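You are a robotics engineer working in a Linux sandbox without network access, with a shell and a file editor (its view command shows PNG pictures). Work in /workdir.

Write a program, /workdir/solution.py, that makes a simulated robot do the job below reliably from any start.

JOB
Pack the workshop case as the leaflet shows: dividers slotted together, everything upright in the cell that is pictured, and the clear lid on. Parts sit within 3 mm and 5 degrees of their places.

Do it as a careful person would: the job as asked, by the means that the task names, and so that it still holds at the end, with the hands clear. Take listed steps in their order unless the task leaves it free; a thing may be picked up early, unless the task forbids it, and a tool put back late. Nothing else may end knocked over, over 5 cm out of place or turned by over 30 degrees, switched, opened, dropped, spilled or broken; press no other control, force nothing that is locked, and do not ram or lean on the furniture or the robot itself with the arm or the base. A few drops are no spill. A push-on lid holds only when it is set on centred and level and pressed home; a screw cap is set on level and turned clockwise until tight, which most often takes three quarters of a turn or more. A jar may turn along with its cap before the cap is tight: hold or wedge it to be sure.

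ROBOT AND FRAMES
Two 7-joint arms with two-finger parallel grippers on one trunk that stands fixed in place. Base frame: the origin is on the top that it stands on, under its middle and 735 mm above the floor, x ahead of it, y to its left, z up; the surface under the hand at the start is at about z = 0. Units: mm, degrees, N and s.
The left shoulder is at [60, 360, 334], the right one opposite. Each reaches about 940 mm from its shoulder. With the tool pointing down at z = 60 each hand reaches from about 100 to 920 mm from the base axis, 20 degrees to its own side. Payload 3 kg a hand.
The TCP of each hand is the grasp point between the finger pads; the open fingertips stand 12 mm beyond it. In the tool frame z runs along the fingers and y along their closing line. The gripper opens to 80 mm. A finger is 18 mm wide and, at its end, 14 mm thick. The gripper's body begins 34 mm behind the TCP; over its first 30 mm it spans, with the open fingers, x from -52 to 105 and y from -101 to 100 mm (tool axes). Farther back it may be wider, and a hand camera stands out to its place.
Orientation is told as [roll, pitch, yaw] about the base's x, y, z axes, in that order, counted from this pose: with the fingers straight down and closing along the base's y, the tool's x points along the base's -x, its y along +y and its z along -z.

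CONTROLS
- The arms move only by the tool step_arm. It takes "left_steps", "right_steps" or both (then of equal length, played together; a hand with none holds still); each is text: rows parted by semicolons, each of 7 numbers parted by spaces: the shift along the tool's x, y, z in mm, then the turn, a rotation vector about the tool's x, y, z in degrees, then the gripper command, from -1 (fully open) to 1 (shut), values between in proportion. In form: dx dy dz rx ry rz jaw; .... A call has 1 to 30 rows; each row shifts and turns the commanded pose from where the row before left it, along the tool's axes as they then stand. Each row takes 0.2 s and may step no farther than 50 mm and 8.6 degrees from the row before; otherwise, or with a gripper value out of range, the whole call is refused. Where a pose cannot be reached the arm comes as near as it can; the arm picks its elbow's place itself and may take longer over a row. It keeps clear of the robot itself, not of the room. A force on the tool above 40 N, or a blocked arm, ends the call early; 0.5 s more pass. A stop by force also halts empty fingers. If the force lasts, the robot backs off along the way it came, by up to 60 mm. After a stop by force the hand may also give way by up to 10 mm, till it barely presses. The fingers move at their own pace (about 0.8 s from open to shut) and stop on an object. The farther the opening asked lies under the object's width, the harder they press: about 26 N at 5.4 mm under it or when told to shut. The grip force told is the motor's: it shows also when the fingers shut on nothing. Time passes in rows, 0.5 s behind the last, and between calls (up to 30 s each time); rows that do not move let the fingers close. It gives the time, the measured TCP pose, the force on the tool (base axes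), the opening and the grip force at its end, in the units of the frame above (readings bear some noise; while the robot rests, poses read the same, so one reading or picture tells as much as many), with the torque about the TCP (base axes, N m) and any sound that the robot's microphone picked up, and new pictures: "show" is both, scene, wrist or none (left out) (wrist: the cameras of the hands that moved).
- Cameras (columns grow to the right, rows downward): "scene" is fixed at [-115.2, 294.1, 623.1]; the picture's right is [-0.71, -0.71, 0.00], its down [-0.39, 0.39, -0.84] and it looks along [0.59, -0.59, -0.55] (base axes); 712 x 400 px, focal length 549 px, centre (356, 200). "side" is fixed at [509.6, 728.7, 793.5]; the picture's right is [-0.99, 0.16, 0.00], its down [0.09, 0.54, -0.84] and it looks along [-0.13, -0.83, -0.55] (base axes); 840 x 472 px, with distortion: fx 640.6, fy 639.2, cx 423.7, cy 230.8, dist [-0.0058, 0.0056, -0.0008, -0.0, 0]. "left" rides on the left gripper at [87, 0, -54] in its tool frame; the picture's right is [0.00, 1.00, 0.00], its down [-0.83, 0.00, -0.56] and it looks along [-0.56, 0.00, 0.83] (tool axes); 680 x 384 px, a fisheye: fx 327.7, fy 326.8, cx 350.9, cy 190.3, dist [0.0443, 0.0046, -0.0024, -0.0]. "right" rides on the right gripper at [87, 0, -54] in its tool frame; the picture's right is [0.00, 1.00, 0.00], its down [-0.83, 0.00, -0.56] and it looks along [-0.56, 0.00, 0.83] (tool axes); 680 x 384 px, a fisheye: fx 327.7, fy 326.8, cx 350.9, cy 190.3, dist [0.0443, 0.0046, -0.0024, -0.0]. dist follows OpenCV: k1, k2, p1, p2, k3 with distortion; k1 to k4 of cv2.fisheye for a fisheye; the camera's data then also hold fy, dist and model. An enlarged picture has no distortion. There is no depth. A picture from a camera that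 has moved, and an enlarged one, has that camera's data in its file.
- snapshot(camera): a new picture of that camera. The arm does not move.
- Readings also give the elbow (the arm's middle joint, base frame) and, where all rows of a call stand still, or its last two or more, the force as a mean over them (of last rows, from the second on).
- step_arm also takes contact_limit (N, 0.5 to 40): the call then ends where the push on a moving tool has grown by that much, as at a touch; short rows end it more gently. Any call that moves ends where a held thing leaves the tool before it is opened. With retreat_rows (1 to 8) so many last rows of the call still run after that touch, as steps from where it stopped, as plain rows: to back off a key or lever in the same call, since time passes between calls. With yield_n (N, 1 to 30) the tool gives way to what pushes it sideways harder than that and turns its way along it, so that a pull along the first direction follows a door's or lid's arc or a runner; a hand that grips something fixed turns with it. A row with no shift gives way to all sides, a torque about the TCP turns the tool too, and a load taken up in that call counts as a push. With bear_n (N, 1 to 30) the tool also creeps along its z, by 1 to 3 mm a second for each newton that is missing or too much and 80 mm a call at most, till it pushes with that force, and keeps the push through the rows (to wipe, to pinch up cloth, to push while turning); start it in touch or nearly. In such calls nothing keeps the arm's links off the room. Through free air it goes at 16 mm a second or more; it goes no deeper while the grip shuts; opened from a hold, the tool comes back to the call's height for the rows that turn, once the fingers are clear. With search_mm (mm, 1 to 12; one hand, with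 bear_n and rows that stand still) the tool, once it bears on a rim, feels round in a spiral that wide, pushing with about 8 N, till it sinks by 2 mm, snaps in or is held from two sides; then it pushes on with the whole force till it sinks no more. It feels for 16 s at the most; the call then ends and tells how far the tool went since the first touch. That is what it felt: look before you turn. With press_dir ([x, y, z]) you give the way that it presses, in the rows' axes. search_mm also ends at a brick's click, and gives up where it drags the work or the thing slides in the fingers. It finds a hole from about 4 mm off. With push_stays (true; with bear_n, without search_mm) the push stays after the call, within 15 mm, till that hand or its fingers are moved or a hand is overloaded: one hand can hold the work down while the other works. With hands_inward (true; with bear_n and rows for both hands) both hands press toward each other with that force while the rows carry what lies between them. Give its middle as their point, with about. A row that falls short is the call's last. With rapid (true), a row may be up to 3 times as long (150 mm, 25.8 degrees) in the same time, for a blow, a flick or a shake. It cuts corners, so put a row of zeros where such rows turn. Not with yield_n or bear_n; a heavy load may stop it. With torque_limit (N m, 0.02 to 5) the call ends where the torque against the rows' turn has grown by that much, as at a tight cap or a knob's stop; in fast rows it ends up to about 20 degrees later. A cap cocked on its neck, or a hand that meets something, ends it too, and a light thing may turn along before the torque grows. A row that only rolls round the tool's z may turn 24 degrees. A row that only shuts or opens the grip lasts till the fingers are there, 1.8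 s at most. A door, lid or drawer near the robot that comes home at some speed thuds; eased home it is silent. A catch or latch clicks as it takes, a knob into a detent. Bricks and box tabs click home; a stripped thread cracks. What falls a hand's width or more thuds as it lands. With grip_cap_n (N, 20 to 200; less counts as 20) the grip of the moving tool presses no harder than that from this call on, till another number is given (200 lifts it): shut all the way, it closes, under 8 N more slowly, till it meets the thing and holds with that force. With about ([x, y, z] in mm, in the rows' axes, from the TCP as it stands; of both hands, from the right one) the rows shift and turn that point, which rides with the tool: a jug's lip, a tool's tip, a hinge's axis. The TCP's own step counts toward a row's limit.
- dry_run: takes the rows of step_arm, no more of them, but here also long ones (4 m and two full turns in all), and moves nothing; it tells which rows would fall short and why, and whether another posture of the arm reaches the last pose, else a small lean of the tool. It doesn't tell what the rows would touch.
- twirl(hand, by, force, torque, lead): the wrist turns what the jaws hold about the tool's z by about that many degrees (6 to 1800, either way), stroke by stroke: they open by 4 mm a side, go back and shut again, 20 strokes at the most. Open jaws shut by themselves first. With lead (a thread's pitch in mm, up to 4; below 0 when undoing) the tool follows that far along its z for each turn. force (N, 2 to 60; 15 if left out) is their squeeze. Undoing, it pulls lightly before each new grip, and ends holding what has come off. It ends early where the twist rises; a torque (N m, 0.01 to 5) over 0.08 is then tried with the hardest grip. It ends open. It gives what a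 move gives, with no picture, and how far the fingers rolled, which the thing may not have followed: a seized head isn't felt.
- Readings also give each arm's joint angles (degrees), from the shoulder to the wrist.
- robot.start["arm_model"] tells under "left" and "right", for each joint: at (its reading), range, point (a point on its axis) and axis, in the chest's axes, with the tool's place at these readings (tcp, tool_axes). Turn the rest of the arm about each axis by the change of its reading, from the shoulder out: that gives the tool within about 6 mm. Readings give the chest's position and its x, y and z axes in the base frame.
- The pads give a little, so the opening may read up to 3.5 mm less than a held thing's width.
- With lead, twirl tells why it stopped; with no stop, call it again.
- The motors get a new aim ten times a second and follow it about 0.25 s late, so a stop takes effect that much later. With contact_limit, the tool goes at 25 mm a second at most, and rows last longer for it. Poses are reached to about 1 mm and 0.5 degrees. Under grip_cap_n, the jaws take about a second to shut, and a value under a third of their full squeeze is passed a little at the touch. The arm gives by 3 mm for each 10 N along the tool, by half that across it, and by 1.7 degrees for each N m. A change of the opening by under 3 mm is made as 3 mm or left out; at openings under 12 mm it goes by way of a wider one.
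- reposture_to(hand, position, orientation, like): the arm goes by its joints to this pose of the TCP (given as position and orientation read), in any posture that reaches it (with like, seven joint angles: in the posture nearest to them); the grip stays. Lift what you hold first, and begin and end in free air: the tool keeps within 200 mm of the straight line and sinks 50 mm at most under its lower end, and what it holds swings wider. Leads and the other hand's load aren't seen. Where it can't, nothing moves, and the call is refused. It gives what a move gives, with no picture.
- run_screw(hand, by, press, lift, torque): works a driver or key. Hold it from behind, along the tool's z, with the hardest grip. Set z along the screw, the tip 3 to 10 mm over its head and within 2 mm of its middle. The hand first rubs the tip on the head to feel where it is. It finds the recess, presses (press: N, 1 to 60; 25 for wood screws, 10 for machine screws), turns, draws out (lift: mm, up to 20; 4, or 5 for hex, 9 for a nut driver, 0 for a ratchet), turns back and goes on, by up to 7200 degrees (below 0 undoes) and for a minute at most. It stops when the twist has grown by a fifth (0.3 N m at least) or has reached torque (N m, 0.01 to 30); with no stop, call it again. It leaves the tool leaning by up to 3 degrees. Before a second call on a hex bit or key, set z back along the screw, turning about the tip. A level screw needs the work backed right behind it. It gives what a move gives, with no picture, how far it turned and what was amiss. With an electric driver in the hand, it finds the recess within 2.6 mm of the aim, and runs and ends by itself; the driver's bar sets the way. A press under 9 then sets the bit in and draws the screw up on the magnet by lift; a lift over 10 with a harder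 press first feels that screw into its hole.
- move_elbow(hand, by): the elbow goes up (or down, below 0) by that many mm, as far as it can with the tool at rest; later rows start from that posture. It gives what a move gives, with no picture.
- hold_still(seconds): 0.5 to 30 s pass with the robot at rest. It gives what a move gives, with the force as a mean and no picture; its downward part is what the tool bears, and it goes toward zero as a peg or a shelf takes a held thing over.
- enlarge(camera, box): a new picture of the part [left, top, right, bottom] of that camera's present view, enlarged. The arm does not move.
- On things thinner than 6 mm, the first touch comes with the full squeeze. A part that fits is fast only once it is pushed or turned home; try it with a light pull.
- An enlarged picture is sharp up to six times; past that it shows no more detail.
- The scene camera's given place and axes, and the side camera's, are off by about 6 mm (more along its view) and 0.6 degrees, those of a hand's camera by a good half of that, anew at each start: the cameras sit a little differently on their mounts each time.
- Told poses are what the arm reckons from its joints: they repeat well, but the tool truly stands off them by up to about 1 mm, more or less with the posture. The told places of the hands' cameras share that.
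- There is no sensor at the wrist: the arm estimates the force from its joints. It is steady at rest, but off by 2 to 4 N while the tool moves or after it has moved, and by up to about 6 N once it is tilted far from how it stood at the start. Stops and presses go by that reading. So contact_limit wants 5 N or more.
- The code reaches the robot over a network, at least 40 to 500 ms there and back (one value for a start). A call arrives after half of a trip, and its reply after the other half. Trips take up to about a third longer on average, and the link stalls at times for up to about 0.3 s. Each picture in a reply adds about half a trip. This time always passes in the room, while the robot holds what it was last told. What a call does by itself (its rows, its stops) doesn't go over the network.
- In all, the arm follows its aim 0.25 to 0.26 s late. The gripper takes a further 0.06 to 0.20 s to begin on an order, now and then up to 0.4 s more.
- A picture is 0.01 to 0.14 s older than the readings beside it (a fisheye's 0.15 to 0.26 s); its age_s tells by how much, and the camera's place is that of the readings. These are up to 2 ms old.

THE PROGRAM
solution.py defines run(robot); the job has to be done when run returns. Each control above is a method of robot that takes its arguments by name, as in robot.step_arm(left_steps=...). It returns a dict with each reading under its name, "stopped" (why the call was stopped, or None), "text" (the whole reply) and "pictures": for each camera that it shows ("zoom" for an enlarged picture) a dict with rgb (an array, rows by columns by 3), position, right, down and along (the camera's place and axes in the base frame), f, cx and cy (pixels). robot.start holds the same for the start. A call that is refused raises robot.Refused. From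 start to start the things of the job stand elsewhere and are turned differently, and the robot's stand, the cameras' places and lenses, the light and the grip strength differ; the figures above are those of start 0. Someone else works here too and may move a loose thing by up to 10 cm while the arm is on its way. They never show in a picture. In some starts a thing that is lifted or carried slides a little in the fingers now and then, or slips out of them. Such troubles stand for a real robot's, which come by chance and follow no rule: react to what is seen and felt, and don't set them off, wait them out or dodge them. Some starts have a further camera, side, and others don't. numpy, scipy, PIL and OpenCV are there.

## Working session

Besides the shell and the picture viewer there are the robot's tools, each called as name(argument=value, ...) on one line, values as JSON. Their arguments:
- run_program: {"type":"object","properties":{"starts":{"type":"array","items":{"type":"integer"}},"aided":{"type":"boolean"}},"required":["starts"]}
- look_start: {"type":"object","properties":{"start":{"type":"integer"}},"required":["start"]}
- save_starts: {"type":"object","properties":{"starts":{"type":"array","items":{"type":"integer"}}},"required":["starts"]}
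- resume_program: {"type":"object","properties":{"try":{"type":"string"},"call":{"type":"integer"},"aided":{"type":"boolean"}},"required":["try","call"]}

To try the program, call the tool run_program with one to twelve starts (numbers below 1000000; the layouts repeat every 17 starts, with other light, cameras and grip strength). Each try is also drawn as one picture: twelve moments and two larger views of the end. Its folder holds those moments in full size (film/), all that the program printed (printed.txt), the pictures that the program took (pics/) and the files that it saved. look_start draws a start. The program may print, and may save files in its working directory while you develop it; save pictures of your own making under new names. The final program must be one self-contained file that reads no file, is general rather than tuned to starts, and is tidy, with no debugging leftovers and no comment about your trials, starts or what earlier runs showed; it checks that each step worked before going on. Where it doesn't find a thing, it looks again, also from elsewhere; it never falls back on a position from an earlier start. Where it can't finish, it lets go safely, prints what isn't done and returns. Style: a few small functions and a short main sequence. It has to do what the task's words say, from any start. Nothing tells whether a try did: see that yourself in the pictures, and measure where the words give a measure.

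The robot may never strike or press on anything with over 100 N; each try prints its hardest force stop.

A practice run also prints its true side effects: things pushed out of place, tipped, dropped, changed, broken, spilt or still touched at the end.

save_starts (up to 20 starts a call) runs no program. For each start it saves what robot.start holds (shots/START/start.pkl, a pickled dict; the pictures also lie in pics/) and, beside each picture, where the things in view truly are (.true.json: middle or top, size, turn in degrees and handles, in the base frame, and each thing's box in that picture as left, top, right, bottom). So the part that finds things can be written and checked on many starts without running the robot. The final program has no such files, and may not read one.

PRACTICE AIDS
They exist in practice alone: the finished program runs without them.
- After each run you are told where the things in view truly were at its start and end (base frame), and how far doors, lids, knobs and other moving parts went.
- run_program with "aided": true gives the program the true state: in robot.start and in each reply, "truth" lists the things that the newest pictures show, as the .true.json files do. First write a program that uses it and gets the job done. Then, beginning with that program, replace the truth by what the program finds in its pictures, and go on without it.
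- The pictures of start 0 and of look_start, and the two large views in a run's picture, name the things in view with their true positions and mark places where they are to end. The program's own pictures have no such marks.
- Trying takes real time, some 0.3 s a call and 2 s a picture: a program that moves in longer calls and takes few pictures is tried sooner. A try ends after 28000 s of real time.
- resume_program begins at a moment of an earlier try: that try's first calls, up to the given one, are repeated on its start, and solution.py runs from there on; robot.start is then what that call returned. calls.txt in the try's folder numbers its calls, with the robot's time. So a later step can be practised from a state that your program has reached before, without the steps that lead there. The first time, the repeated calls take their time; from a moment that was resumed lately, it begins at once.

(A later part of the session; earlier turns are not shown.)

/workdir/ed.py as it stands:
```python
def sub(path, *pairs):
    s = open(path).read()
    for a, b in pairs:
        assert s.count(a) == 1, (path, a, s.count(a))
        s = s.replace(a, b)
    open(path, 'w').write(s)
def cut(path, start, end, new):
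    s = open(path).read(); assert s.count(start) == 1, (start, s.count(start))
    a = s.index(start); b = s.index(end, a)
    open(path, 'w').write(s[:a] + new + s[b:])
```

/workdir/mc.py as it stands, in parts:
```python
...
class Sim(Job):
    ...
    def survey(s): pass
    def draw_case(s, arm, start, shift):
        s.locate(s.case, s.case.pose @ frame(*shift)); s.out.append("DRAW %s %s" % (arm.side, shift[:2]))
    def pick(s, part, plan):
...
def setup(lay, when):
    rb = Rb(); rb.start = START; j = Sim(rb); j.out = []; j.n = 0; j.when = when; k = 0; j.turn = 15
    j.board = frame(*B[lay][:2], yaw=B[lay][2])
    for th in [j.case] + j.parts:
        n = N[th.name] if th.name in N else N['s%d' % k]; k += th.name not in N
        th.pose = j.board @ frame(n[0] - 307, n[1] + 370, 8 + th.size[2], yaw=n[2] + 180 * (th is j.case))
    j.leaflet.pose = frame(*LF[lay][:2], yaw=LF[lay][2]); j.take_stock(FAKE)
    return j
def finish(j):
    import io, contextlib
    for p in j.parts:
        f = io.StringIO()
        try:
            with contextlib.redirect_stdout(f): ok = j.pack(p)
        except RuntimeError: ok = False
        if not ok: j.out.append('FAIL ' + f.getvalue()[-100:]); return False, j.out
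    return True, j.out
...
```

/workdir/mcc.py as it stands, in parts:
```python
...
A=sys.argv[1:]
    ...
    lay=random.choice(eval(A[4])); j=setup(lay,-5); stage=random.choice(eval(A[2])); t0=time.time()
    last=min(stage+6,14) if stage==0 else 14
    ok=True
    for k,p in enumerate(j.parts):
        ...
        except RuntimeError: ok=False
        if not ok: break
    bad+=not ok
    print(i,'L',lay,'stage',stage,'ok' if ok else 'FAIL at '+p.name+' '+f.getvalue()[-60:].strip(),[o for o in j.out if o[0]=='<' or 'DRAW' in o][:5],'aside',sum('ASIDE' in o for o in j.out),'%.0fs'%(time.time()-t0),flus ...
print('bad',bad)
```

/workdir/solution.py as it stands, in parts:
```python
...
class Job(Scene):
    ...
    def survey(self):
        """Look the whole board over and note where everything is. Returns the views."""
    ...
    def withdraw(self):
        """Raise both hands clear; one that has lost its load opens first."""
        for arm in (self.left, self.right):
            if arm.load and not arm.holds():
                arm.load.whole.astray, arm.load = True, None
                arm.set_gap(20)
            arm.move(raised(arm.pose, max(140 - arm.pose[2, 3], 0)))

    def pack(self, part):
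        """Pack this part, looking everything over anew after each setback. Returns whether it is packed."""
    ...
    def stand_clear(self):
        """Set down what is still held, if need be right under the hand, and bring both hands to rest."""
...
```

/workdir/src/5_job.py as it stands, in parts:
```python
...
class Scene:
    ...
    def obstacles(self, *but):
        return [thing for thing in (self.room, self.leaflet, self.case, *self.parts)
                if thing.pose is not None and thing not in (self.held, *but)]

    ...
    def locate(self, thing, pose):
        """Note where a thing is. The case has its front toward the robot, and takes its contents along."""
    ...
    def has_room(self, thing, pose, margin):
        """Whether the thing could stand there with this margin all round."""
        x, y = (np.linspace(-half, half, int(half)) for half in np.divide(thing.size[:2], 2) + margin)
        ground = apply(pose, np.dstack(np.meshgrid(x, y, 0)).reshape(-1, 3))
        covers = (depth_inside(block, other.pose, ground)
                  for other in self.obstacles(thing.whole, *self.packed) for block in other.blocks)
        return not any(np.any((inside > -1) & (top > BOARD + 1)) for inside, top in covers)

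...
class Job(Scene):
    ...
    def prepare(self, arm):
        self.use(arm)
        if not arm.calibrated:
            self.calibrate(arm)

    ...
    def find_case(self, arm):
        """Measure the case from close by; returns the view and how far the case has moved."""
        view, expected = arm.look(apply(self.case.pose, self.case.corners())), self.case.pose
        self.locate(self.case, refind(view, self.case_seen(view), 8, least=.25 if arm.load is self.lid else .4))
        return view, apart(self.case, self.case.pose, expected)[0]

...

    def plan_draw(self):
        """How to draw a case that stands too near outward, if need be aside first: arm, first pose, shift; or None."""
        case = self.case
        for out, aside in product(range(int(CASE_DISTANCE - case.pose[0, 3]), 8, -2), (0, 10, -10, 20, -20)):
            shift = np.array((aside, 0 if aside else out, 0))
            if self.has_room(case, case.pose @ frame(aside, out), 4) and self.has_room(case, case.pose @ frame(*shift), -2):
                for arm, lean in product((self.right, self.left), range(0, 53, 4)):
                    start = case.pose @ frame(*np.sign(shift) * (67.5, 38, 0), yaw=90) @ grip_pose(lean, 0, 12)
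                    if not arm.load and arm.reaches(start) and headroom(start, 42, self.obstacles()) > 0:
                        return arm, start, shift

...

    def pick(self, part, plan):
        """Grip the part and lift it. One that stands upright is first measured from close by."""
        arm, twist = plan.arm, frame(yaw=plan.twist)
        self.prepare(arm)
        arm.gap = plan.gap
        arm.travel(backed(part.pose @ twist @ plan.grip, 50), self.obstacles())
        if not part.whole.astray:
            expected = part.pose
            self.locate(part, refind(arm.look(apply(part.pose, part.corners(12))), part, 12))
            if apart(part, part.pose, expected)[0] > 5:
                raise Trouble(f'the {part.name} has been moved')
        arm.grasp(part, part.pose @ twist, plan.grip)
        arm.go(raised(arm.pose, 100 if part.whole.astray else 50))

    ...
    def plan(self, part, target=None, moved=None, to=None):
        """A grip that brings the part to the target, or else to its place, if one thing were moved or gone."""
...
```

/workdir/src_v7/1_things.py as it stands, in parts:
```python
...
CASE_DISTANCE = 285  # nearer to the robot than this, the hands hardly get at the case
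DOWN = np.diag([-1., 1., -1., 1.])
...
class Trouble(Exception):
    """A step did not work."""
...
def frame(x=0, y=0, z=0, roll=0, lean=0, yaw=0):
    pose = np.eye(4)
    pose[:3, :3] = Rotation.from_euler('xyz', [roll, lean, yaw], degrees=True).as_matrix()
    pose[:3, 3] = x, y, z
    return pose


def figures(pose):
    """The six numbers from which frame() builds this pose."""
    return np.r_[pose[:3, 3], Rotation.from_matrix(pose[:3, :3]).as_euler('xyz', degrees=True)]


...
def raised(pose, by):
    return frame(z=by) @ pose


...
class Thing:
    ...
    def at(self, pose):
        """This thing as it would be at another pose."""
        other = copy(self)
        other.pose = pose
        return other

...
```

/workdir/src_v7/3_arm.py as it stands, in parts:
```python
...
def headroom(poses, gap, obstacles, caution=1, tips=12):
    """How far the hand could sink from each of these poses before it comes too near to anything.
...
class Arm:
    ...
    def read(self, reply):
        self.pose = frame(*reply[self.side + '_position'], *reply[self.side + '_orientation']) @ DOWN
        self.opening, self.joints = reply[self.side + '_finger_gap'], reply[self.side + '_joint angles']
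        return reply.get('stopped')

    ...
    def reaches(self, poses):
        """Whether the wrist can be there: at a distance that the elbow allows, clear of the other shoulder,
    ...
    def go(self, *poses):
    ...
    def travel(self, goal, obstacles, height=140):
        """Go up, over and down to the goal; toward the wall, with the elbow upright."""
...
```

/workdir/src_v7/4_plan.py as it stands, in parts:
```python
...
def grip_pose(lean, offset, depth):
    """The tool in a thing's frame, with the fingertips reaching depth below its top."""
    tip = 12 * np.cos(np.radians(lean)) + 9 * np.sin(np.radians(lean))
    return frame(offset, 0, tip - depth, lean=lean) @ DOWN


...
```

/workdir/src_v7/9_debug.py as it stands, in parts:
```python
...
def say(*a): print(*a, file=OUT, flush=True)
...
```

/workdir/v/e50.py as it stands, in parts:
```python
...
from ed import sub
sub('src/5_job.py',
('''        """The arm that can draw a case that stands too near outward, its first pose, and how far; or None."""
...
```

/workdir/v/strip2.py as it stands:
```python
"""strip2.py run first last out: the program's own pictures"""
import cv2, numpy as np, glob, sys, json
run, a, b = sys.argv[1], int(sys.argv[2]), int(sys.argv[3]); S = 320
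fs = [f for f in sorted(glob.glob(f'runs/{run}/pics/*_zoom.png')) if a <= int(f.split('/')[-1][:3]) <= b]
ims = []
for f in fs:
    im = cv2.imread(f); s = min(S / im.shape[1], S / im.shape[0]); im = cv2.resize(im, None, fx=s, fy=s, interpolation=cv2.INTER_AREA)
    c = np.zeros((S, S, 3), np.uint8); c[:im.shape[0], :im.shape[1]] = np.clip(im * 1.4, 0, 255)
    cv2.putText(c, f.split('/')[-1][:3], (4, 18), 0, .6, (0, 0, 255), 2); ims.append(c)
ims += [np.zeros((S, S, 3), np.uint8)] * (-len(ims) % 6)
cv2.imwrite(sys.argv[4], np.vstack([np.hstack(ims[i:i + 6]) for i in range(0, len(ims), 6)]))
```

```bash
cd /workdir && cat > v/feas.py <<'EOF'
import sys
sys.argv=['x','1']
exec(open('mc.py').read().split("if __name__")[0])
j=setup(4,-5)
j.lid.pose=frame(x=20)@j.lid.pose
for k in (0,1,2,3):
  p=j.parts[k]
  for yaw in (-9,-5,0,5,9):
    row=[]
    for y in (-400,-375,-345):
        s=''
        for x in range(245,296,5):
            j.locate(j.case, frame(x,y,42,yaw=-90+yaw))
            pl=j.plan(p); s+=pl.arm.side[0] if pl else '.'
        row.append(s)
    print(k,'yaw %3d'%yaw,row,flush=True)
  p.pose=j.case.pose@p.place; j.packed.append(p)
EOF
timeout 500 python3 v/feas.py
```

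```text
0 yaw  -9 ['..........l', '........lll', '.....rlllll']
0 yaw  -5 ['.........rl', '.........ll', '......lllll']
0 yaw   0 ['.....llllll', '.....llllll', '..lllllllll']
0 yaw   5 ['...rrrlllll', '.....llllll', '....lllllll']
0 yaw   9 ['.rrrrrrllll', '.....rlllll', '.....llllll']
1 yaw  -9 ['rrrrrrrrrrr', 'rrrrrrrrrrr', 'rrrrrrrrrrr']
1 yaw  -5 ['rrrrrrrrrrr', 'rrrrrrrrrrr', 'rrrrrrrrrrr']
1 yaw   0 ['rrrrrrrrrrr', 'rrrrrrrrrrr', 'rrrrrrrrrrr']
1 yaw   5 ['rrrrrrrrrrr', 'rrrrrrrrrrr', 'rrrrrrrrrrr']
1 yaw   9 ['rrrrrrrrrrr', 'rrrrrrrrrrr', 'rrrrrrrrrrr']
2 yaw  -9 ['rrrrrrrrrrr', 'rrrrrrrrrrr', 'rrrrrrrrrrr']
2 yaw  -5 ['rrrrrrrrrrr', 'rrrrrrrrrrr', 'rrrrrrrrrrr']
2 yaw   0 ['rrrrrrrrrrr', 'rrrrrrrrrrr', 'rrrrrrrrrrr']
2 yaw   5 ['rrrrrrrrrrr', 'rrrrrrrrrrr', 'rrrrrrrrrrr']
2 yaw   9 ['rrrrrrrrrrr', 'rrrrrrrrrrr', 'rrrrrrrrrrr']
3 yaw  -9 ['rrrrrrrrrrr', 'rrrrrrrrrrr', 'rrrrrrrrrrr']
3 yaw  -5 ['rrrrrrrrrrr', 'rrrrrrrrrrr', 'rrrrrrrrrrr']
3 yaw   0 ['rrrrrrrrrrr', 'rrrrrrrrrrr', 'rrrrrrrrrrr']
3 yaw   5 ['rrrrrrrrrrr', 'rrrrrrrrrrr', 'rrrrrrrrrrr']
3 yaw   9 ['rrrrrrrrrrr', 'rrrrrrrrrrr', 'rrrrrrrrrrr']
```

```bash
cd /workdir && cat > v/e51.py <<'EOF'
import sys; sys.path.insert(0,'.')
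from ed import sub, cut
cut('src/5_job.py','    def plan_draw(self):','    def pick(self, part, plan):','''    def case_move(self):
        """The next move, aside or else outward, to where the empty case is in good reach and takes the long divider."""
        case, divider = self.case, self.parts[0]
        moves = np.array(list(product(range(-40, 41, 10), (0, *range(10, 90, 2)), range(-8, 9, 2))))
        moves = moves[np.abs(moves[:, 2]) <= moves[:, 1] / 4]    # it swings round only as it is drawn outward
        costs = np.abs(moves - (0, max(CASE_DISTANCE - case.pose[0, 3], 0), 0)) @ (.3, 1, .5) + 8 * moves.any(1)
        for aside, out, turn in () if self.packed else moves[costs.argsort()]:
            goal = case.pose @ frame(aside, out, yaw=turn)
            stops = [(case.pose @ frame(aside), 0)] * bool(aside) + [(goal, 4)] * bool(out)
            if (all(self.has_room(case, *stop) for stop in stops)
                    and self.plan(divider.at(goal @ divider.place), goal @ divider.place, case, goal)):
                return frame(aside) if aside else frame(0, out, yaw=turn)
        return frame()

    def plan_draw(self):
        """The arm that makes the case's next move, its first and last pose and where the case is then; or None."""
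        move = self.case_move()
        goal, way = self.case.pose @ move, np.sign(move[:3, 3])
        for arm, lean in product((self.right, self.left), range(0, 53, 4)) if way.any() else ():
            end = goal @ frame(*way * (58.5, 46, 0), yaw=90) @ grip_pose(lean, 0, 12)
            start = frame(*-self.case.pose[:3, :3] @ (move[:3, 3] + 14 * way)) @ end
            if not arm.load and arm.reaches(start) and arm.reaches(end) and headroom(start, 76, self.obstacles()) > 0:
                return arm, start, end, goal

    def draw_case(self, arm, start, end, goal):
        """Draw the case along with the spread fingers inside the wall that leads."""
        self.prepare(arm)
        arm.gap = 76
        arm.travel(raised(start, 40), self.obstacles())
        if self.find_case(arm)[1] > 4 or arm.move(start, step=5, contact_limit=7):
            raise Trouble('the fingers do not get into the case')
        arm.move(end, step=3)
        free = end + (start - end) * 8 / norm(start - end)
        arm.go(free, raised(free, 40))
        self.locate(self.case, goal)
        self.find_case(arm)

''')
sub('mc.py',('''def draw_case(s, arm, start, shift):
        s.locate(s.case, s.case.pose @ frame(*shift)); s.out.append("DRAW %s %s" % (arm.side, shift[:2]))''','''def draw_case(s, arm, start, end, goal):
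        s.out.append("DRAW %s %s" % (arm.side[0], figures(inv(s.case.pose) @ goal)[[0, 1, 5]].round().astype(int))); s.locate(s.case, goal)'''))
sub('mcc.py',("    last=min(stage+6,14) if stage==0 else 14\n",""),("        if not ok: break\n","        if not ok or (len(A)>5 and k>=int(A[5])): break\n"),
 ("    bad+=not ok\n    print(","    bad+=not ok\n    if not ok or len(A)<7 or time.time()-t0>12: print("),
 ("class_","class_") if 0 else ("import io, contextlib\n","import io, contextlib\n_mw=Sim.make_way\ndef mw(s,part):\n    if part.thin and sum('ASIDE' in o for o in s.out)>1: raise RuntimeError\n    return _mw(s,part)\nSim.make_way=mw\n"))
EOF
python3 v/e51.py; awk 'length>120' src/5_job.py
(timeout 560 python3 mcc.py 150 1 '[0]' 6 '[1,4]' 0 q > v/mcc1.txt 2>&1 &) ; timeout 560 python3 mcc.py 24 2 '[0]' 10 '[1,4]' 0 > v/mcc2.txt 2>&1;  timeout 300 python3 mc.py | cut -c1-150; cat v/mcc2.txt v/mcc1.txt | cut -c1-200
```

```text
0 True long di l ψ-180 θ16→-270 d0; short d r ψ0 θ16→-0 d0; short d r ψ0 θ16→-0 d0; short d r ψ0 θ16→-0 d0; pink cu r ψ0 θ16→-0 d0; yellow  r ψ90 θ36→
1 True DRAW r [ 0 24  0]; long di l ψ-179 θ16→-269 d0; short d r ψ1 θ16→1 d0; short d r ψ1 θ20→1 d0; short d r ψ1 θ16→1 d0; pink cu r ψ1 θ16→1 d0; yel
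2 True long di l ψ-179 θ16→-269 d0; short d r ψ1 θ16→1 d0; short d r ψ1 θ16→1 d0; short d r ψ1 θ16→1 d0; pink cu r ψ1 θ16→1 d0; yellow  r ψ91 θ32→1 d1
3 True long di l ψ-178 θ16→-268 d0; short d r ψ2 θ16→2 d0; short d r ψ2 θ16→2 d0; short d r ψ2 θ16→2 d0; pink cu r ψ2 θ16→2 d0; yellow  r ψ92 θ36→2 d1
4 True DRAW r [ 0 22  0]; long di l ψ-178 θ16→-268 d0; short d r ψ2 θ16→2 d0; short d r ψ2 θ16→2 d0; short d r ψ2 θ16→2 d0; pink cu r ψ2 θ16→2 d0; yel
5 True long di l ψ-179 θ16→-269 d0; short d r ψ1 θ16→1 d0; short d r ψ1 θ16→1 d0; short d r ψ1 θ16→1 d0; pink cu r ψ1 θ16→1 d0; yellow  r ψ91 θ36→1 d1
deadlock True DRAW r [ 0 24  0]; long di l ψ-179 θ16→-269 d0; short d r ψ1 θ16→1 d0; short d r ψ1 θ20→1 d0; short d r ψ1 θ16→1 d0; pink cu r ψ1 θ16→1 
0 L 1 stage 0 ok ['<case to [ 238. -339.  -89.]>', 'DRAW r [ 0 36  0]'] aside 0 1s
1 L 1 stage 0 ok ['<case to [ 238. -333.  -89.]>', 'DRAW r [10  0  0]', 'DRAW r [ 0 36  0]'] aside 0 2s
2 L 1 stage 0 ok ['<case to [ 249. -383.  -86.]>', 'DRAW r [ 0 24 -2]'] aside 0 2s
3 L 4 stage 0 ok ['<case to [ 264. -395.  -91.]>', 'DRAW r [ 0 20  2]'] aside 0 0s
4 L 1 stage 0 ok ['<case to [ 248. -380.  -94.]>', 'DRAW r [ 0 26  4]'] aside 0 2s
5 L 1 stage 0 ok ['<case to [ 235. -365.  -87.]>', 'DRAW r [ 0 40 -2]'] aside 0 2s
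6 L 1 stage 0 ok ['<case to [ 235. -375.  -94.]>', 'DRAW r [ 0 38  4]'] aside 0 2s
7 L 4 stage 0 ok ['<case to [ 229. -369.  -85.]>', 'DRAW r [ 0 56 -2]'] aside 0 0s
8 L 4 stage 0 ok ['<case to [ 263. -349.  -95.]>', 'DRAW r [ 0 20  4]'] aside 0 0s
9 L 4 stage 0 ok ['<case to [ 230. -372.  -86.]>', 'DRAW r [ 0 54  0]'] aside 0 0s
10 L 1 stage 0 ok ['<case to [ 240. -330.  -89.]>', 'DRAW r [10  0  0]', 'DRAW r [ 0 34  0]'] aside 0 2s
11 L 4 stage 0 ok ['<case to [ 248. -363.  -93.]>', 'DRAW r [ 0 36  2]'] aside 0 0s
12 L 4 stage 0 ok ['<case to [ 272. -400.  -86.]>', 'DRAW r [ 0 14  0]'] aside 0 0s
13 L 4 stage 0 ok ['<case to [ 246. -375.  -97.]>', 'DRAW r [ 0 38  6]'] aside 0 0s
14 L 4 stage 0 ok ['<case to [ 259. -394.  -88.]>', 'DRAW r [ 0 26  0]'] aside 0 0s
15 L 4 stage 0 ok ['<case to [ 285. -343.  -89.]>'] aside 0 0s
16 L 1 stage 0 ok ['<case to [ 266. -386.  -89.]>', 'DRAW r [ 0 10  0]'] aside 0 1s
17 L 1 stage 0 ok ['<case to [ 230. -366.  -97.]>', 'DRAW r [ 0 46  8]'] aside 0 2s
18 L 4 stage 0 ok ['<case to [ 237. -369.  -84.]>', 'DRAW r [ 0 48 -4]'] aside 0 0s
19 L 1 stage 0 ok ['<case to [ 239. -342.  -94.]>', 'DRAW r [ 0 34  4]'] aside 0 2s
20 L 1 stage 0 FAIL at long divider  ['<case to [ 261. -338.  -96.]>'] aside 2 17s
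21 L 4 stage 0 ok ['<case to [ 239. -357.  -79.]>', 'DRAW r [ 0 46 -8]'] aside 0 0s
22 L 4 stage 0 ok ['<case to [ 233. -350.  -85.]>', 'DRAW r [ 0 52 -2]'] aside 0 0s
23 L 1 stage 0 ok ['<case to [ 269. -374.  -93.]>'] aside 0 1s
bad 1
55 L 1 stage 0 FAIL at long divider  ['<case to [ 265. -378.  -88.]>'] aside 2 17s
```

```bash
cd /workdir && cat > v/e52.py <<'EOF'
import sys; sys.path.insert(0,'.')
from ed import sub, cut
sub('src/5_job.py',
('''in () if self.packed else moves[costs.argsort()]:''','''in () if self.packed or divider.astray else moves[costs.argsort()]:'''),
('''(0, *range(10, 90, 2))''','''(0, *range(4, 90, 2))'''),
('''                    and self.plan(divider.at(goal @ divider.place), goal @ divider.place, case, goal)):''','''                    and self.plan(divider, goal @ divider.place, case, goal)):'''))
EOF
python3 v/e52.py
cat > v/c2.py <<'EOF'
import sys
sys.argv=['x','1']
exec(open('mc.py').read().split("if __name__")[0])
for lay,x,y,yaw in ((1,261,-338,-96),(1,265,-378,-88),(4,241,-343,-88),(1,205,-370,-89)):
    j=setup(lay,-5); j.locate(j.case, frame(x,y,42,yaw=yaw))
    for _ in range(4):
        t0=time.time(); m=j.case_move(); d=j.plan_draw()
        print(figures(j.case.pose)[[0,1,5]].round(), figures(m)[[0,1,5]].round(), d and (d[0].side, figures(d[1]@DOWN).round()), bool(j.plan(j.parts[0])),'%.1fs'%(time.time()-t0))
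        if not d: break
        j.locate(j.case,d[3])
EOF
python3 v/c2.py; cat v/mcc1.txt
```

```text
[ 261. -338.  -96.] [40.  0.  0.] ('right', array([ 256., -382.,   45.,   -0.,   28.,   -6.])) False 7.6s
[ 257. -378.  -96.] [0. 8. 2.] ('right', array([ 289., -380.,   44.,    0.,   20.,   -4.])) False 7.4s
[ 265. -379.  -94.] [0. 0. 0.] None True 2.1s
[ 265. -378.  -88.] [0. 8. 0.] ('right', array([ 297., -377.,   44.,    0.,   16.,    2.])) False 2.1s
[ 273. -378.  -88.] [0. 0. 0.] None True 0.3s
[ 241. -343.  -88.] [10.  0.  0.] ('right', array([ 243., -387.,   45.,    0.,   32.,    2.])) False 0.2s
[ 241. -353.  -88.] [ 0. 44.  0.] ('right', array([ 273., -352.,   45.,    0.,   24.,    2.])) False 0.2s
[ 285. -351.  -88.] [0. 0. 0.] None True 0.2s
[ 205. -370.  -89.] [ 0. 70.  0.] ('right', array([ 237., -369.,   45.,    0.,   32.,    1.])) False 0.7s
[ 275. -369.  -89.] [0. 0. 0.] None True 0.2s
55 L 1 stage 0 FAIL at long divider  ['<case to [ 265. -378.  -88.]>'] aside 2 17s
bad 1
```

```bash
cd /workdir && (timeout 570 python3 mcc.py 170 1 '[0]' 6 '[1,4]' 0 q > v/mcc1.txt 2>&1 &) ; timeout 570 python3 mcc.py 130 3 '[0]' 12 '[1,4]' 0 q > v/mcc2.txt 2>&1; sleep 3; cat v/mcc1.txt v/mcc2.txt | cut -c1-200; cat tort.sh mk.sh; sed -n '80,200p' src/9_debug.py
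```

```text
bad 0
37 L 1 stage 0 FAIL at long divider  ['<case to [ 261. -380.  -95.]>'] aside 2 61s
39 L 1 stage 0 FAIL at long divider  ['<case to [ 256. -378.  -98.]>'] aside 2 73s
40 L 1 stage 0 ok ['<case to [ 260. -346.  -96.]>', 'DRAW r [30  0  0]', 'DRAW r [0 8 2]'] aside 0 13s
82 L 1 stage 0 ok ['<case to [ 261. -377.  -82.]>', 'DRAW r [-30   0   0]', 'DRAW r [ 0  8 -2]'] aside 0 13s
101 L 1 stage 0 FAIL at long divider  ['<case to [ 259. -387.  -79.]>'] aside 2 64s
115 L 1 stage 0 FAIL at long divider  ['<case to [ 260. -378.  -96.]>'] aside 2 65s
bad 4
#!/bin/bash
# usage: tort.sh 'DROPS dict' LAST [lo hi]
cd /workdir
cat src/[1-5]_*.py src/9_debug.py v/torture.py > solution.py
echo "DROPS = $1; LAST = $2; SPAN = (${3:-.15}, ${4:-.95})" >> solution.py
python3 -m py_compile solution.py; wc -l solution.py
#!/bin/bash
cd /workdir
if [ "$1" = final ]; then cat src/[1-5]_*.py | grep -v "^ *note(" > solution.py; else cat src/[1-5]_*.py src/9_debug.py > solution.py; fi
python3 -m py_compile solution.py; wc -l solution.py
    try: _run(Proxy(robot))
    except Exception: say(traceback.format_exc()); print('EXC', traceback.format_exc()[-200:])
    finally: pickle.dump(LOG, open('log.pkl', 'wb')); pickle.dump(CALLS, open('calls.pkl', 'wb')); say('END t', NOW[0], 'calls', N[0], 'real %.0f' % (time.time() - t0))
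```

```bash
cd /workdir && cat > v/tcase.py <<'EOF'

# displace the case first with the program's own means, then pack the first parts
def _run(robot):
    job = Job(robot)
    job.survey()
    x, y = job.case.pose[:2, 3]
    key = int(abs(robot.start['left_position'][0] * 10) + abs(robot.start['right_position'][1] * 10)) if 0 else int(time.time() * 1000)
    rng = np.random.default_rng(key)
    side = rng.choice([-28, -28, 22]); turn = rng.choice([-5, 4, -4]); back = 22 if x < 270 else 40
    say('DISPLACE', side, turn, back)
    for move in (frame(y=-back, yaw=turn), frame(side)):
        job.case_move = lambda: move
        draw = job.plan_draw()
        say('   displace', figures(move), draw and draw[0].side)
        try:
            if draw: job.draw_case(*draw)
        except Trouble as t:
            say('   displace trouble', t); job.withdraw(); job.survey()
    del job.case_move
    job.withdraw(); job.survey()
    for part in job.parts[:LAST]:
        if not job.pack(part): break
    job.stand_clear()
    print('packed', len(job.packed))
_dc = Job.draw_case
def draw_case(s, arm, start, end, goal):
    before = s.case.pose
    try: _dc(s, arm, start, end, goal)
    finally: say('   DRAWN', arm.side, 'lean %.0f' % figures(start @ DOWN)[4], 'from', figures(before)[[0, 1, 5]], 'asked', figures(inv(before) @ goal)[[0, 1, 5]], 'got', figures(inv(before) @ s.case.pose)[[0, 1, 5]])
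Job.draw_case = draw_case
EOF
cat src/[1-5]_*.py src/9_debug.py v/tcase.py > solution.py; echo "LAST = 2" >> solution.py; python3 -m py_compile solution.py
```

```text
(no output)
```

run_program(starts=[1,4,18,21,2,5])

```text
start 1: the program ran to its end; ended at 316 s after 149 calls; force stops 0; side effects: none; picture: runs/050_start1/film.png
truly, at the start (base frame, mm): workshop case middle [250.0, -363.0, 25.0], turned -89.0 degrees; long divider middle [343.0, -197.0, 22.0], turned 1.0 degrees; short divider middle [397.0, -146.0, 22.0], turned 1.0 degrees; short divider middle [396.0, -96.0, 22.0], turned 1.0 degrees; short divider middle [262.0, -148.0, 22.0], turned 1.0 degrees; pink note cube middle [437.0, -541.0, 31.0], turned -89.0 degrees; yellow note cube middle [273.0, -625.0, 31.0], turned -89.0 degrees; green note cube middle [187.0, -544.0, 31.0], turned -89.0 degrees; blue note cube middle [438.0, -623.0, 31.0], turned -89.0 degrees; pin tub middle [355.0, -624.0, 31.0], turned -89.0 degrees; timer middle [272.0, -543.0, 28.0], turned -89.0 degrees; magnet tub middle [171.0, -96.0, 31.0], turned -89.0 degrees; red sticker roll middle [354.0, -542.0, 19.0], turned -89.0 degrees; green sticker roll middle [188.0, -626.0, 19.0], turned -89.0 degrees; clear lid middle [410.0, -361.0, 37.0], turned -89.0 degrees; blue ink cartridge middle [487.0, 15.0, 60.0], turned -90.0 degrees
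truly, at the end (base frame, mm): workshop case middle [270.0, -349.0, 25.0], turned -91.0 degrees; long divider middle [271.0, -349.0, 28.0], turned -91.0 degrees; short divider middle [272.0, -293.0, 28.0], turned -1.0 degrees; short divider middle [397.0, -96.0, 22.0], turned 1.0 degrees; short divider middle [262.0, -148.0, 22.0], turned 1.0 degrees; pink note cube middle [437.0, -541.0, 31.0], turned -89.0 degrees; yellow note cube middle [273.0, -625.0, 31.0], turned -89.0 degrees; green note cube middle [187.0, -544.0, 31.0], turned -89.0 degrees; blue note cube middle [438.0, -623.0, 31.0], turned -89.0 degrees; pin tub middle [355.0, -624.0, 31.0], turned -89.0 degrees; timer middle [272.0, -543.0, 28.0], turned -89.0 degrees; magnet tub middle [172.0, -96.0, 31.0], turned -89.0 degrees; red sticker roll middle [354.0, -542.0, 19.0], turned -89.0 degrees; green sticker roll middle [188.0, -626.0, 19.0], turned -89.0 degrees; clear lid middle [410.0, -361.0, 37.0], turned -89.0 degrees; red barrel middle [487.0, 265.0, 55.0], turned -90.0 degrees
packed 2

start 4: the program ran to its end; ended at 273 s after 146 calls; force stops 0; side effects: none; picture: runs/050_start4/film.png
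truly, at the start (base frame, mm): workshop case middle [263.0, -375.0, 25.0], turned -88.0 degrees; long divider middle [353.0, -207.0, 22.0], turned 2.0 degrees; short divider middle [407.0, -156.0, 22.0], turned 2.0 degrees; short divider middle [406.0, -106.0, 22.0], turned 2.0 degrees; short divider middle [272.0, -160.0, 22.0], turned 2.0 degrees; pink note cube middle [453.0, -550.0, 31.0], turned -88.0 degrees; yellow note cube middle [291.0, -636.0, 31.0], turned -88.0 degrees; green note cube middle [204.0, -557.0, 31.0], turned -88.0 degrees; blue note cube middle [456.0, -631.0, 31.0], turned -88.0 degrees; pin tub middle [373.0, -634.0, 31.0], turned -88.0 degrees; timer middle [289.0, -554.0, 28.0], turned -88.0 degrees; magnet tub middle [181.0, -109.0, 31.0], turned -88.0 degrees; red sticker roll middle [370.0, -552.0, 19.0], turned -88.0 degrees; green sticker roll middle [206.0, -639.0, 19.0], turned -88.0 degrees; clear lid middle [423.0, -370.0, 37.0], turned -88.0 degrees; blue ink cartridge middle [487.0, 15.0, 60.0], turned -90.0 degrees
truly, at the end (base frame, mm): workshop case middle [284.0, -346.0, 25.0], turned -88.0 degrees; long divider middle [284.0, -346.0, 28.0], turned 92.0 degrees; short divider middle [282.0, -290.0, 28.0], turned 2.0 degrees; short divider middle [405.0, -106.0, 22.0], turned 2.0 degrees; short divider middle [272.0, -159.0, 22.0], turned 2.0 degrees; pink note cube middle [453.0, -549.0, 31.0], turned -88.0 degrees; yellow note cube middle [291.0, -636.0, 31.0], turned -88.0 degrees; green note cube middle [204.0, -557.0, 31.0], turned -88.0 degrees; blue note cube middle [456.0, -631.0, 31.0], turned -88.0 degrees; pin tub middle [373.0, -634.0, 31.0], turned -88.0 degrees; timer middle [289.0, -554.0, 28.0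], turned -88.0 degrees; magnet tub middle [180.0, -109.0, 31.0], turned -88.0 degrees; red sticker roll middle [370.0, -552.0, 19.0], turned -88.0 degrees; green sticker roll middle [206.0, -639.0, 19.0], turned -88.0 degrees; clear lid middle [423.0, -370.0, 37.0], turned -88.0 degrees; red barrel middle [487.0, 265.0, 55.0], turned -90.0 degrees
packed 2

start 18: the program ran to its end; ended at 41 s after 22 calls; force stops 0; side effects: none; picture: runs/050_start18/film.png
truly, at the start (base frame, mm): workshop case middle [250.0, -363.0, 25.0], turned -89.0 degrees; long divider middle [343.0, -197.0, 22.0], turned 1.0 degrees; short divider middle [397.0, -146.0, 22.0], turned 1.0 degrees; short divider middle [396.0, -96.0, 22.0], turned 1.0 degrees; short divider middle [262.0, -148.0, 22.0], turned 1.0 degrees; pink note cube middle [437.0, -541.0, 31.0], turned -89.0 degrees; yellow note cube middle [273.0, -625.0, 31.0], turned -89.0 degrees; green note cube middle [187.0, -544.0, 31.0], turned -89.0 degrees; blue note cube middle [438.0, -623.0, 31.0], turned -89.0 degrees; pin tub middle [355.0, -624.0, 31.0], turned -89.0 degrees; timer middle [272.0, -543.0, 28.0], turned -89.0 degrees; magnet tub middle [171.0, -96.0, 31.0], turned -89.0 degrees; red sticker roll middle [354.0, -542.0, 19.0], turned -89.0 degrees; green sticker roll middle [188.0, -626.0, 19.0], turned -89.0 degrees; clear lid middle [410.0, -361.0, 37.0], turned -89.0 degrees; blue ink cartridge middle [487.0, 15.0, 60.0], turned -90.0 degrees
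truly, at the end (base frame, mm): workshop case middle [250.0, -363.0, 25.0], turned -89.0 degrees; long divider middle [343.0, -197.0, 22.0], turned 1.0 degrees; short divider middle [397.0, -146.0, 22.0], turned 1.0 degrees; short divider middle [396.0, -96.0, 22.0], turned 1.0 degrees; short divider middle [262.0, -148.0, 22.0], turned 1.0 degrees; pink note cube middle [437.0, -541.0, 31.0], turned -89.0 degrees; yellow note cube middle [273.0, -625.0, 31.0], turned -89.0 degrees; green note cube middle [187.0, -544.0, 31.0], turned -89.0 degrees; blue note cube middle [438.0, -623.0, 31.0], turned -89.0 degrees; pin tub middle [355.0, -624.0, 31.0], turned -89.0 degrees; timer middle [272.0, -543.0, 28.0], turned -89.0 degrees; magnet tub middle [171.0, -96.0, 31.0], turned -89.0 degrees; red sticker roll middle [354.0, -542.0, 19.0], turned -89.0 degrees; green sticker roll middle [188.0, -626.0, 19.0], turned -89.0 degrees; clear lid middle [410.0, -361.0, 37.0], turned -89.0 degrees; blue ink cartridge middle [487.0, 15.0, 60.0], turned -90.0 degrees
EXC ~~~~~~~~~~^^^^^^^^^^^^
  File "solution.py", line 867, in locate
    raise Trouble(f'the {thing.name} is not where it was looked for')
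<run_path>.Trouble: the pink cube is not where it was looked for

start 21: the program ran to its end; ended at 286 s after 156 calls; force stops 1, the hardest at 40 N; side effects: none; picture: runs/050_start21/film.png
truly, at the start (base frame, mm): workshop case middle [263.0, -375.0, 25.0], turned -88.0 degrees; long divider middle [353.0, -207.0, 22.0], turned 2.0 degrees; short divider middle [407.0, -156.0, 22.0], turned 2.0 degrees; short divider middle [406.0, -106.0, 22.0], turned 2.0 degrees; short divider middle [272.0, -160.0, 22.0], turned 2.0 degrees; pink note cube middle [453.0, -550.0, 31.0], turned -88.0 degrees; yellow note cube middle [291.0, -636.0, 31.0], turned -88.0 degrees; green note cube middle [204.0, -557.0, 31.0], turned -88.0 degrees; blue note cube middle [456.0, -631.0, 31.0], turned -88.0 degrees; pin tub middle [373.0, -634.0, 31.0], turned -88.0 degrees; timer middle [289.0, -554.0, 28.0], turned -88.0 degrees; magnet tub middle [181.0, -109.0, 31.0], turned -88.0 degrees; red sticker roll middle [370.0, -552.0, 19.0], turned -88.0 degrees; green sticker roll middle [206.0, -639.0, 19.0], turned -88.0 degrees; clear lid middle [423.0, -370.0, 37.0], turned -88.0 degrees; blue ink cartridge middle [487.0, 15.0, 60.0], turned -90.0 degrees
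truly, at the end (base frame, mm): workshop case middle [282.0, -388.0, 25.0], turned -87.0 degrees; long divider middle [282.0, -388.0, 28.0], turned -87.0 degrees; short divider middle [279.0, -331.0, 28.0], turned 3.0 degrees; short divider middle [406.0, -106.0, 22.0], turned 2.0 degrees; short divider middle [272.0, -160.0, 22.0], turned 2.0 degrees; pink note cube middle [453.0, -550.0, 31.0], turned -88.0 degrees; yellow note cube middle [291.0, -636.0, 31.0], turned -88.0 degrees; green note cube middle [204.0, -557.0, 31.0], turned -88.0 degrees; blue note cube middle [456.0, -631.0, 31.0], turned -88.0 degrees; pin tub middle [373.0, -634.0, 31.0], turned -88.0 degrees; timer middle [289.0, -554.0, 28.0], turned -88.0 degrees; magnet tub middle [181.0, -109.0, 31.0], turned -88.0 degrees; red sticker roll middle [370.0, -552.0, 19.0], turned -88.0 degrees; green sticker roll middle [206.0, -639.0, 19.0], turned -88.0 degrees; clear lid middle [423.0, -370.0, 37.0], turned -88.0 degrees; red barrel middle [487.0, 265.0, 55.0], turned -90.0 degrees
the case is not where it was looked for
packed 2

start 2: the program ran to its end; ended at 323 s after 162 calls; force stops 3, the hardest at 65 N; side effects: none; picture: runs/050_start2/film.png
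truly, at the start (base frame, mm): workshop case middle [287.0, -369.0, 25.0], turned -89.0 degrees; long divider middle [379.0, -203.0, 22.0], turned 1.0 degrees; short divider middle [433.0, -152.0, 22.0], turned 1.0 degrees; short divider middle [432.0, -102.0, 22.0], turned 1.0 degrees; short divider middle [298.0, -154.0, 22.0], turned 1.0 degrees; pink note cube middle [475.0, -546.0, 31.0], turned -89.0 degrees; yellow note cube middle [312.0, -631.0, 31.0], turned -89.0 degrees; green note cube middle [225.0, -550.0, 31.0], turned -89.0 degrees; blue note cube middle [477.0, -628.0, 31.0], turned -89.0 degrees; pin tub middle [394.0, -629.0, 31.0], turned -89.0 degrees; timer middle [310.0, -549.0, 28.0], turned -89.0 degrees; magnet tub middle [207.0, -103.0, 31.0], turned -89.0 degrees; red sticker roll middle [392.0, -547.0, 19.0], turned -89.0 degrees; green sticker roll middle [227.0, -632.0, 19.0], turned -89.0 degrees; clear lid middle [447.0, -366.0, 37.0], turned -89.0 degrees; blue ink cartridge middle [487.0, 15.0, 60.0], turned -90.0 degrees
truly, at the end (base frame, mm): workshop case middle [284.0, -386.0, 25.0], turned -85.0 degrees; long divider middle [284.0, -387.0, 28.0], turned -85.0 degrees; short divider middle [433.0, -152.0, 22.0], turned 1.0 degrees; short divider middle [432.0, -102.0, 22.0], turned 1.0 degrees; short divider middle [279.0, -331.0, 28.0], turned 6.0 degrees; pink note cube middle [475.0, -546.0, 31.0], turned -89.0 degrees; yellow note cube middle [312.0, -631.0, 31.0], turned -89.0 degrees; green note cube middle [225.0, -550.0, 31.0], turned -89.0 degrees; blue note cube middle [477.0, -628.0, 31.0], turned -89.0 degrees; pin tub middle [394.0, -629.0, 31.0], turned -89.0 degrees; timer middle [310.0, -549.0, 28.0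], turned -89.0 degrees; magnet tub middle [207.0, -103.0, 31.0], turned -89.0 degrees; red sticker roll middle [392.0, -547.0, 19.0], turned -89.0 degrees; green sticker roll middle [227.0, -632.0, 19.0], turned -89.0 degrees; clear lid middle [447.0, -366.0, 37.0], turned -89.0 degrees; red barrel middle [487.0, 265.0, 55.0], turned -90.0 degrees
the right arm did not get where it should: stopped in row 2 (right hand): the force on the tool passed its limit at 65 N (the readings are from after the stop); the commanded pose is now the measured one
packed 2

start 5: the program ran to its end; ended at 378 s after 203 calls; force stops 3, the hardest at 42 N; side effects: none; picture: runs/050_start5/film.png
truly, at the start (base frame, mm): workshop case middle [290.0, -375.0, 25.0], turned -89.0 degrees; long divider middle [382.0, -208.0, 22.0], turned 1.0 degrees; short divider middle [436.0, -157.0, 22.0], turned 1.0 degrees; short divider middle [435.0, -107.0, 22.0], turned 1.0 degrees; short divider middle [301.0, -159.0, 22.0], turned 1.0 degrees; pink note cube middle [478.0, -551.0, 31.0], turned -89.0 degrees; yellow note cube middle [314.0, -636.0, 31.0], turned -89.0 degrees; green note cube middle [228.0, -556.0, 31.0], turned -89.0 degrees; blue note cube middle [479.0, -633.0, 31.0], turned -89.0 degrees; pin tub middle [396.0, -635.0, 31.0], turned -89.0 degrees; timer middle [313.0, -554.0, 28.0], turned -89.0 degrees; magnet tub middle [210.0, -108.0, 31.0], turned -89.0 degrees; red sticker roll middle [395.0, -553.0, 19.0], turned -89.0 degrees; green sticker roll middle [229.0, -638.0, 19.0], turned -89.0 degrees; clear lid middle [450.0, -372.0, 37.0], turned -89.0 degrees; blue ink cartridge middle [487.0, 15.0, 60.0], turned -90.0 degrees
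truly, at the end (base frame, mm): workshop case middle [283.0, -398.0, 25.0], turned -90.0 degrees; long divider middle [283.0, -398.0, 28.0], turned -90.0 degrees; short divider middle [283.0, -342.0, 28.0], turned 0.0 degrees; short divider middle [435.0, -107.0, 22.0], turned 1.0 degrees; short divider middle [301.0, -159.0, 22.0], turned 1.0 degrees; pink note cube middle [478.0, -551.0, 31.0], turned -89.0 degrees; yellow note cube middle [315.0, -636.0, 31.0], turned -89.0 degrees; green note cube middle [228.0, -556.0, 31.0], turned -89.0 degrees; blue note cube middle [479.0, -633.0, 31.0], turned -89.0 degrees; pin tub middle [396.0, -635.0, 31.0], turned -89.0 degrees; timer middle [313.0, -554.0, 28.0], turned -89.0 degrees; magnet tub middle [210.0, -108.0, 31.0], turned -89.0 degrees; red sticker roll middle [395.0, -553.0, 19.0], turned -89.0 degrees; green sticker roll middle [230.0, -638.0, 19.0], turned -89.0 degrees; clear lid middle [450.0, -372.0, 37.0], turned -89.0 degrees; red barrel middle [487.0, 265.0, 55.0], turned -90.0 degrees
the right arm did not get where it should: stopped in row 2 (right hand): the force on the tool passed its limit at 42 N (the readings are from after the stop); the commanded pose is now the measured one
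packed 2
```

```bash
cd /workdir && for s in 1 4 21 2 5; do echo "== $s"; grep -E "DISPLACE|displace|DRAWN|!stop call.*limit at|TROUBLE|^draw_case|result" runs/050_start$s/log.txt | cut -c1-190; done; echo; grep -E "pink" runs/050_start18/log.txt | head -5 | cut -c1-200; python3 v/strip2.py 050_start18 0 30 v/a.png
```

```text
== 1
DISPLACE -28 -5 22
   displace [  0. -22.   0.   0.   0.  -5.] right
draw_case [call 24 t 50] right None gap 80.0
   DRAWN right lean 48 from [ 249.25 -363.4   -89.4 ] asked [ -0. -22.  -5.] got [ -0. -22.  -5.]
   displace trouble the case is not where it was looked for
   displace [-28.   0.   0.   0.   0.   0.] right
draw_case [call 43 t 100] right None gap 76.0
   DRAWN right lean 32 from [ 232.38 -368.93  -94.4 ] asked [-28.  -0.  -0.] got [-26.33  -1.27  -0.24]
draw_case [call 62 t 142] right None gap 76.0
   DRAWN right lean 24 from [ 233.33 -342.17  -94.63] asked [ 0. 38.  4.] got [ 3.02 37.96  4.  ]
   note result [ 0.15  0.4  -0.02  0.56]
   note result [0.61 0.45 0.01 1.33]
== 4
DISPLACE -28 4 22
   displace [  0. -22.   0.   0.   0.   4.] right
draw_case [call 22 t 41] right None gap 79.9
   DRAWN right lean 44 from [ 263.38 -373.06  -88.41] asked [  0. -22.   4.] got [ -2.83 -21.55   3.78]
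   displace [-28.   0.   0.   0.   0.   0.] right
draw_case [call 31 t 75] right None gap 76.0
   DRAWN right lean 32 from [ 241.76 -370.83  -84.63] asked [-28.   0.  -0.] got [-29.29  -0.15  -0.44]
draw_case [call 50 t 100] right None gap 76.0
   DRAWN right lean 32 from [ 238.73 -341.12  -85.02] asked [10.  0. -0.] got [9.63 0.85 0.11]
draw_case [call 58 t 123] right None gap 76.0
   DRAWN right lean 24 from [ 240.41 -350.64  -84.91] asked [ 0. 44. -2.] got [-1.86 45.55 -2.4 ]
   note result [-0.5  -0.42 -0.04  0.72]
   note result [0.61 0.   0.24 0.84]
== 21
DISPLACE 22 4 22
   displace [  0. -22.   0.   0.   0.   4.] right
draw_case [call 22 t 42] right None gap 80.0
   DRAWN right lean 44 from [ 263.43 -374.8   -88.42] asked [  0. -22.   4.] got [ -3.49 -22.17   4.23]
   displace [22.  0.  0.  0.  0.  0.] right
draw_case [call 31 t 74] right None gap 76.0
   DRAWN right lean 28 from [ 241.17 -371.92  -84.18] asked [22.  0.  0.] got [21.31  0.79 -0.16]
draw_case [call 52 t 103] right None gap 76.0
   !stop call 57 stopped in row 12 (right hand): the force on the tool passed its limit at 40 N (the readings are from after the stop); the commanded pose is now the measured one
   DRAWN right lean 24 from [ 243.69 -392.9   -84.31] asked [ 0. 40. -2.] got [ 0. 40. -2.]
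   TROUBLE call 60 the case is not where it was looked for
draw_case [call 71 t 139] right None gap 76.0
   DRAWN right lean 16 from [ 269.76 -388.94  -86.29] asked [ 0. 14.  0.] got [ 0.03 14.12 -0.36]
   note result [ 0.51 -0.15  0.15  0.55]
   note result [0.26 0.32 0.01 0.87]
== 2
DISPLACE 22 4 40
   displace [  0. -40.   0.   0.   0.   4.] right
draw_case [call 22 t 44] right None gap 80.1
   DRAWN right lean 40 from [ 287.05 -369.39  -88.98] asked [ -0. -40.   4.] got [ -2.94 -38.65   4.53]
   displace [22.  0.  0.  0.  0.  0.] right
draw_case [call 31 t 80] right None gap 75.9
   DRAWN right lean 28 from [ 248.35 -367.14  -84.46] asked [22. -0. -0.] got [22.52  0.76  0.08]
draw_case [call 50 t 107] right None gap 75.9
   !stop call 55 stopped in row 10 (right hand): the force on the tool passed its limit at 40 N (the readings are from after the stop); the commanded pose is now the measured one
   !stop call 56 stopped in row 2 (right hand): the force on the tool passed its limit at 65 N (the readings are from after the stop); the commanded pose is now the measured one
   DRAWN right lean 20 from [ 251.56 -389.6   -84.39] asked [ 0. 34.  0.] got [-0.19 -0.15 -0.01]
   TROUBLE call 56 the right arm did not get where it should: stopped in row 2 (right hand): the force on the tool passed its limit at 65 N (the readings are from after the stop); the comman
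draw_case [call 69 t 150] right None gap 75.9
   !stop call 74 stopped in row 9 (right hand): the force on the tool passed its limit at 40 N (the readings are from after the stop); the commanded pose is now the measured one
   DRAWN right lean 16 from [ 266.47 -387.62  -84.27] asked [ 0. 18.  0.] got [0.04 7.49 0.13]
draw_case [call 77 t 178] right None gap 75.9
   DRAWN right lean 16 from [ 273.93 -386.91  -84.13] asked [ 0. 12.  0.] got [ 0.17 11.2  -0.14]
   note result [ 0.4   0.19 -0.    0.7 ]
   note result [0.38 0.18 0.21 1.32]
== 5
DISPLACE 22 -4 40
   displace [  0. -40.   0.   0.   0.  -4.] right
draw_case [call 22 t 43] right None gap 80.1
   DRAWN right lean 40 from [ 289.81 -373.75  -88.98] asked [ -0. -40.  -4.] got [  3.22 -37.39  -3.87]
   displace [22.  0.  0.  0.  0.  0.] right
draw_case [call 31 t 78] right None gap 75.9
   DRAWN right lean 28 from [ 252.48 -377.63  -92.86] asked [22. -0. -0.] got [21.83  0.32  0.  ]
draw_case [call 50 t 103] right None gap 75.9
   !stop call 55 stopped in row 10 (right hand): the force on the tool passed its limit at 40 N (the readings are from after the stop); the commanded pose is now the measured one
   !stop call 56 stopped in row 2 (right hand): the force on the tool passed its limit at 42 N (the readings are from after the stop); the commanded pose is now the measured one
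   DRAWN right lean 20 from [ 251.52 -399.65  -92.85] asked [ 0. 34.  2.] got [-0.26  0.45 -0.02]
   TROUBLE call 56 the right arm did not get where it should: stopped in row 2 (right hand): the force on the tool passed its limit at 42 N (the readings are from after the stop); the comman
draw_case [call 67 t 139] right None gap 75.9
   !stop call 72 stopped in row 11 (right hand): the force on the tool passed its limit at 40 N (the readings are from after the stop); the commanded pose is now the measured one
   DRAWN right lean 16 from [ 262.57 -401.92  -91.08] asked [ 0. 22.  2.] got [ 0.91 12.94  1.58]
draw_case [call 75 t 167] right None gap 75.9
   DRAWN right lean 12 from [ 275.49 -403.08  -89.5 ] asked [ 0. 10. -0.] got [-0.08  9.69 -0.17]
   note result [ 0.5  -0.42 -0.01  0.57]
   note result [0.67 0.08 0.26 1.11]

   TROUBLE call 22 the pink cube is not where it was looked for
<run_path>.Trouble: the pink cube is not where it was looked for
```

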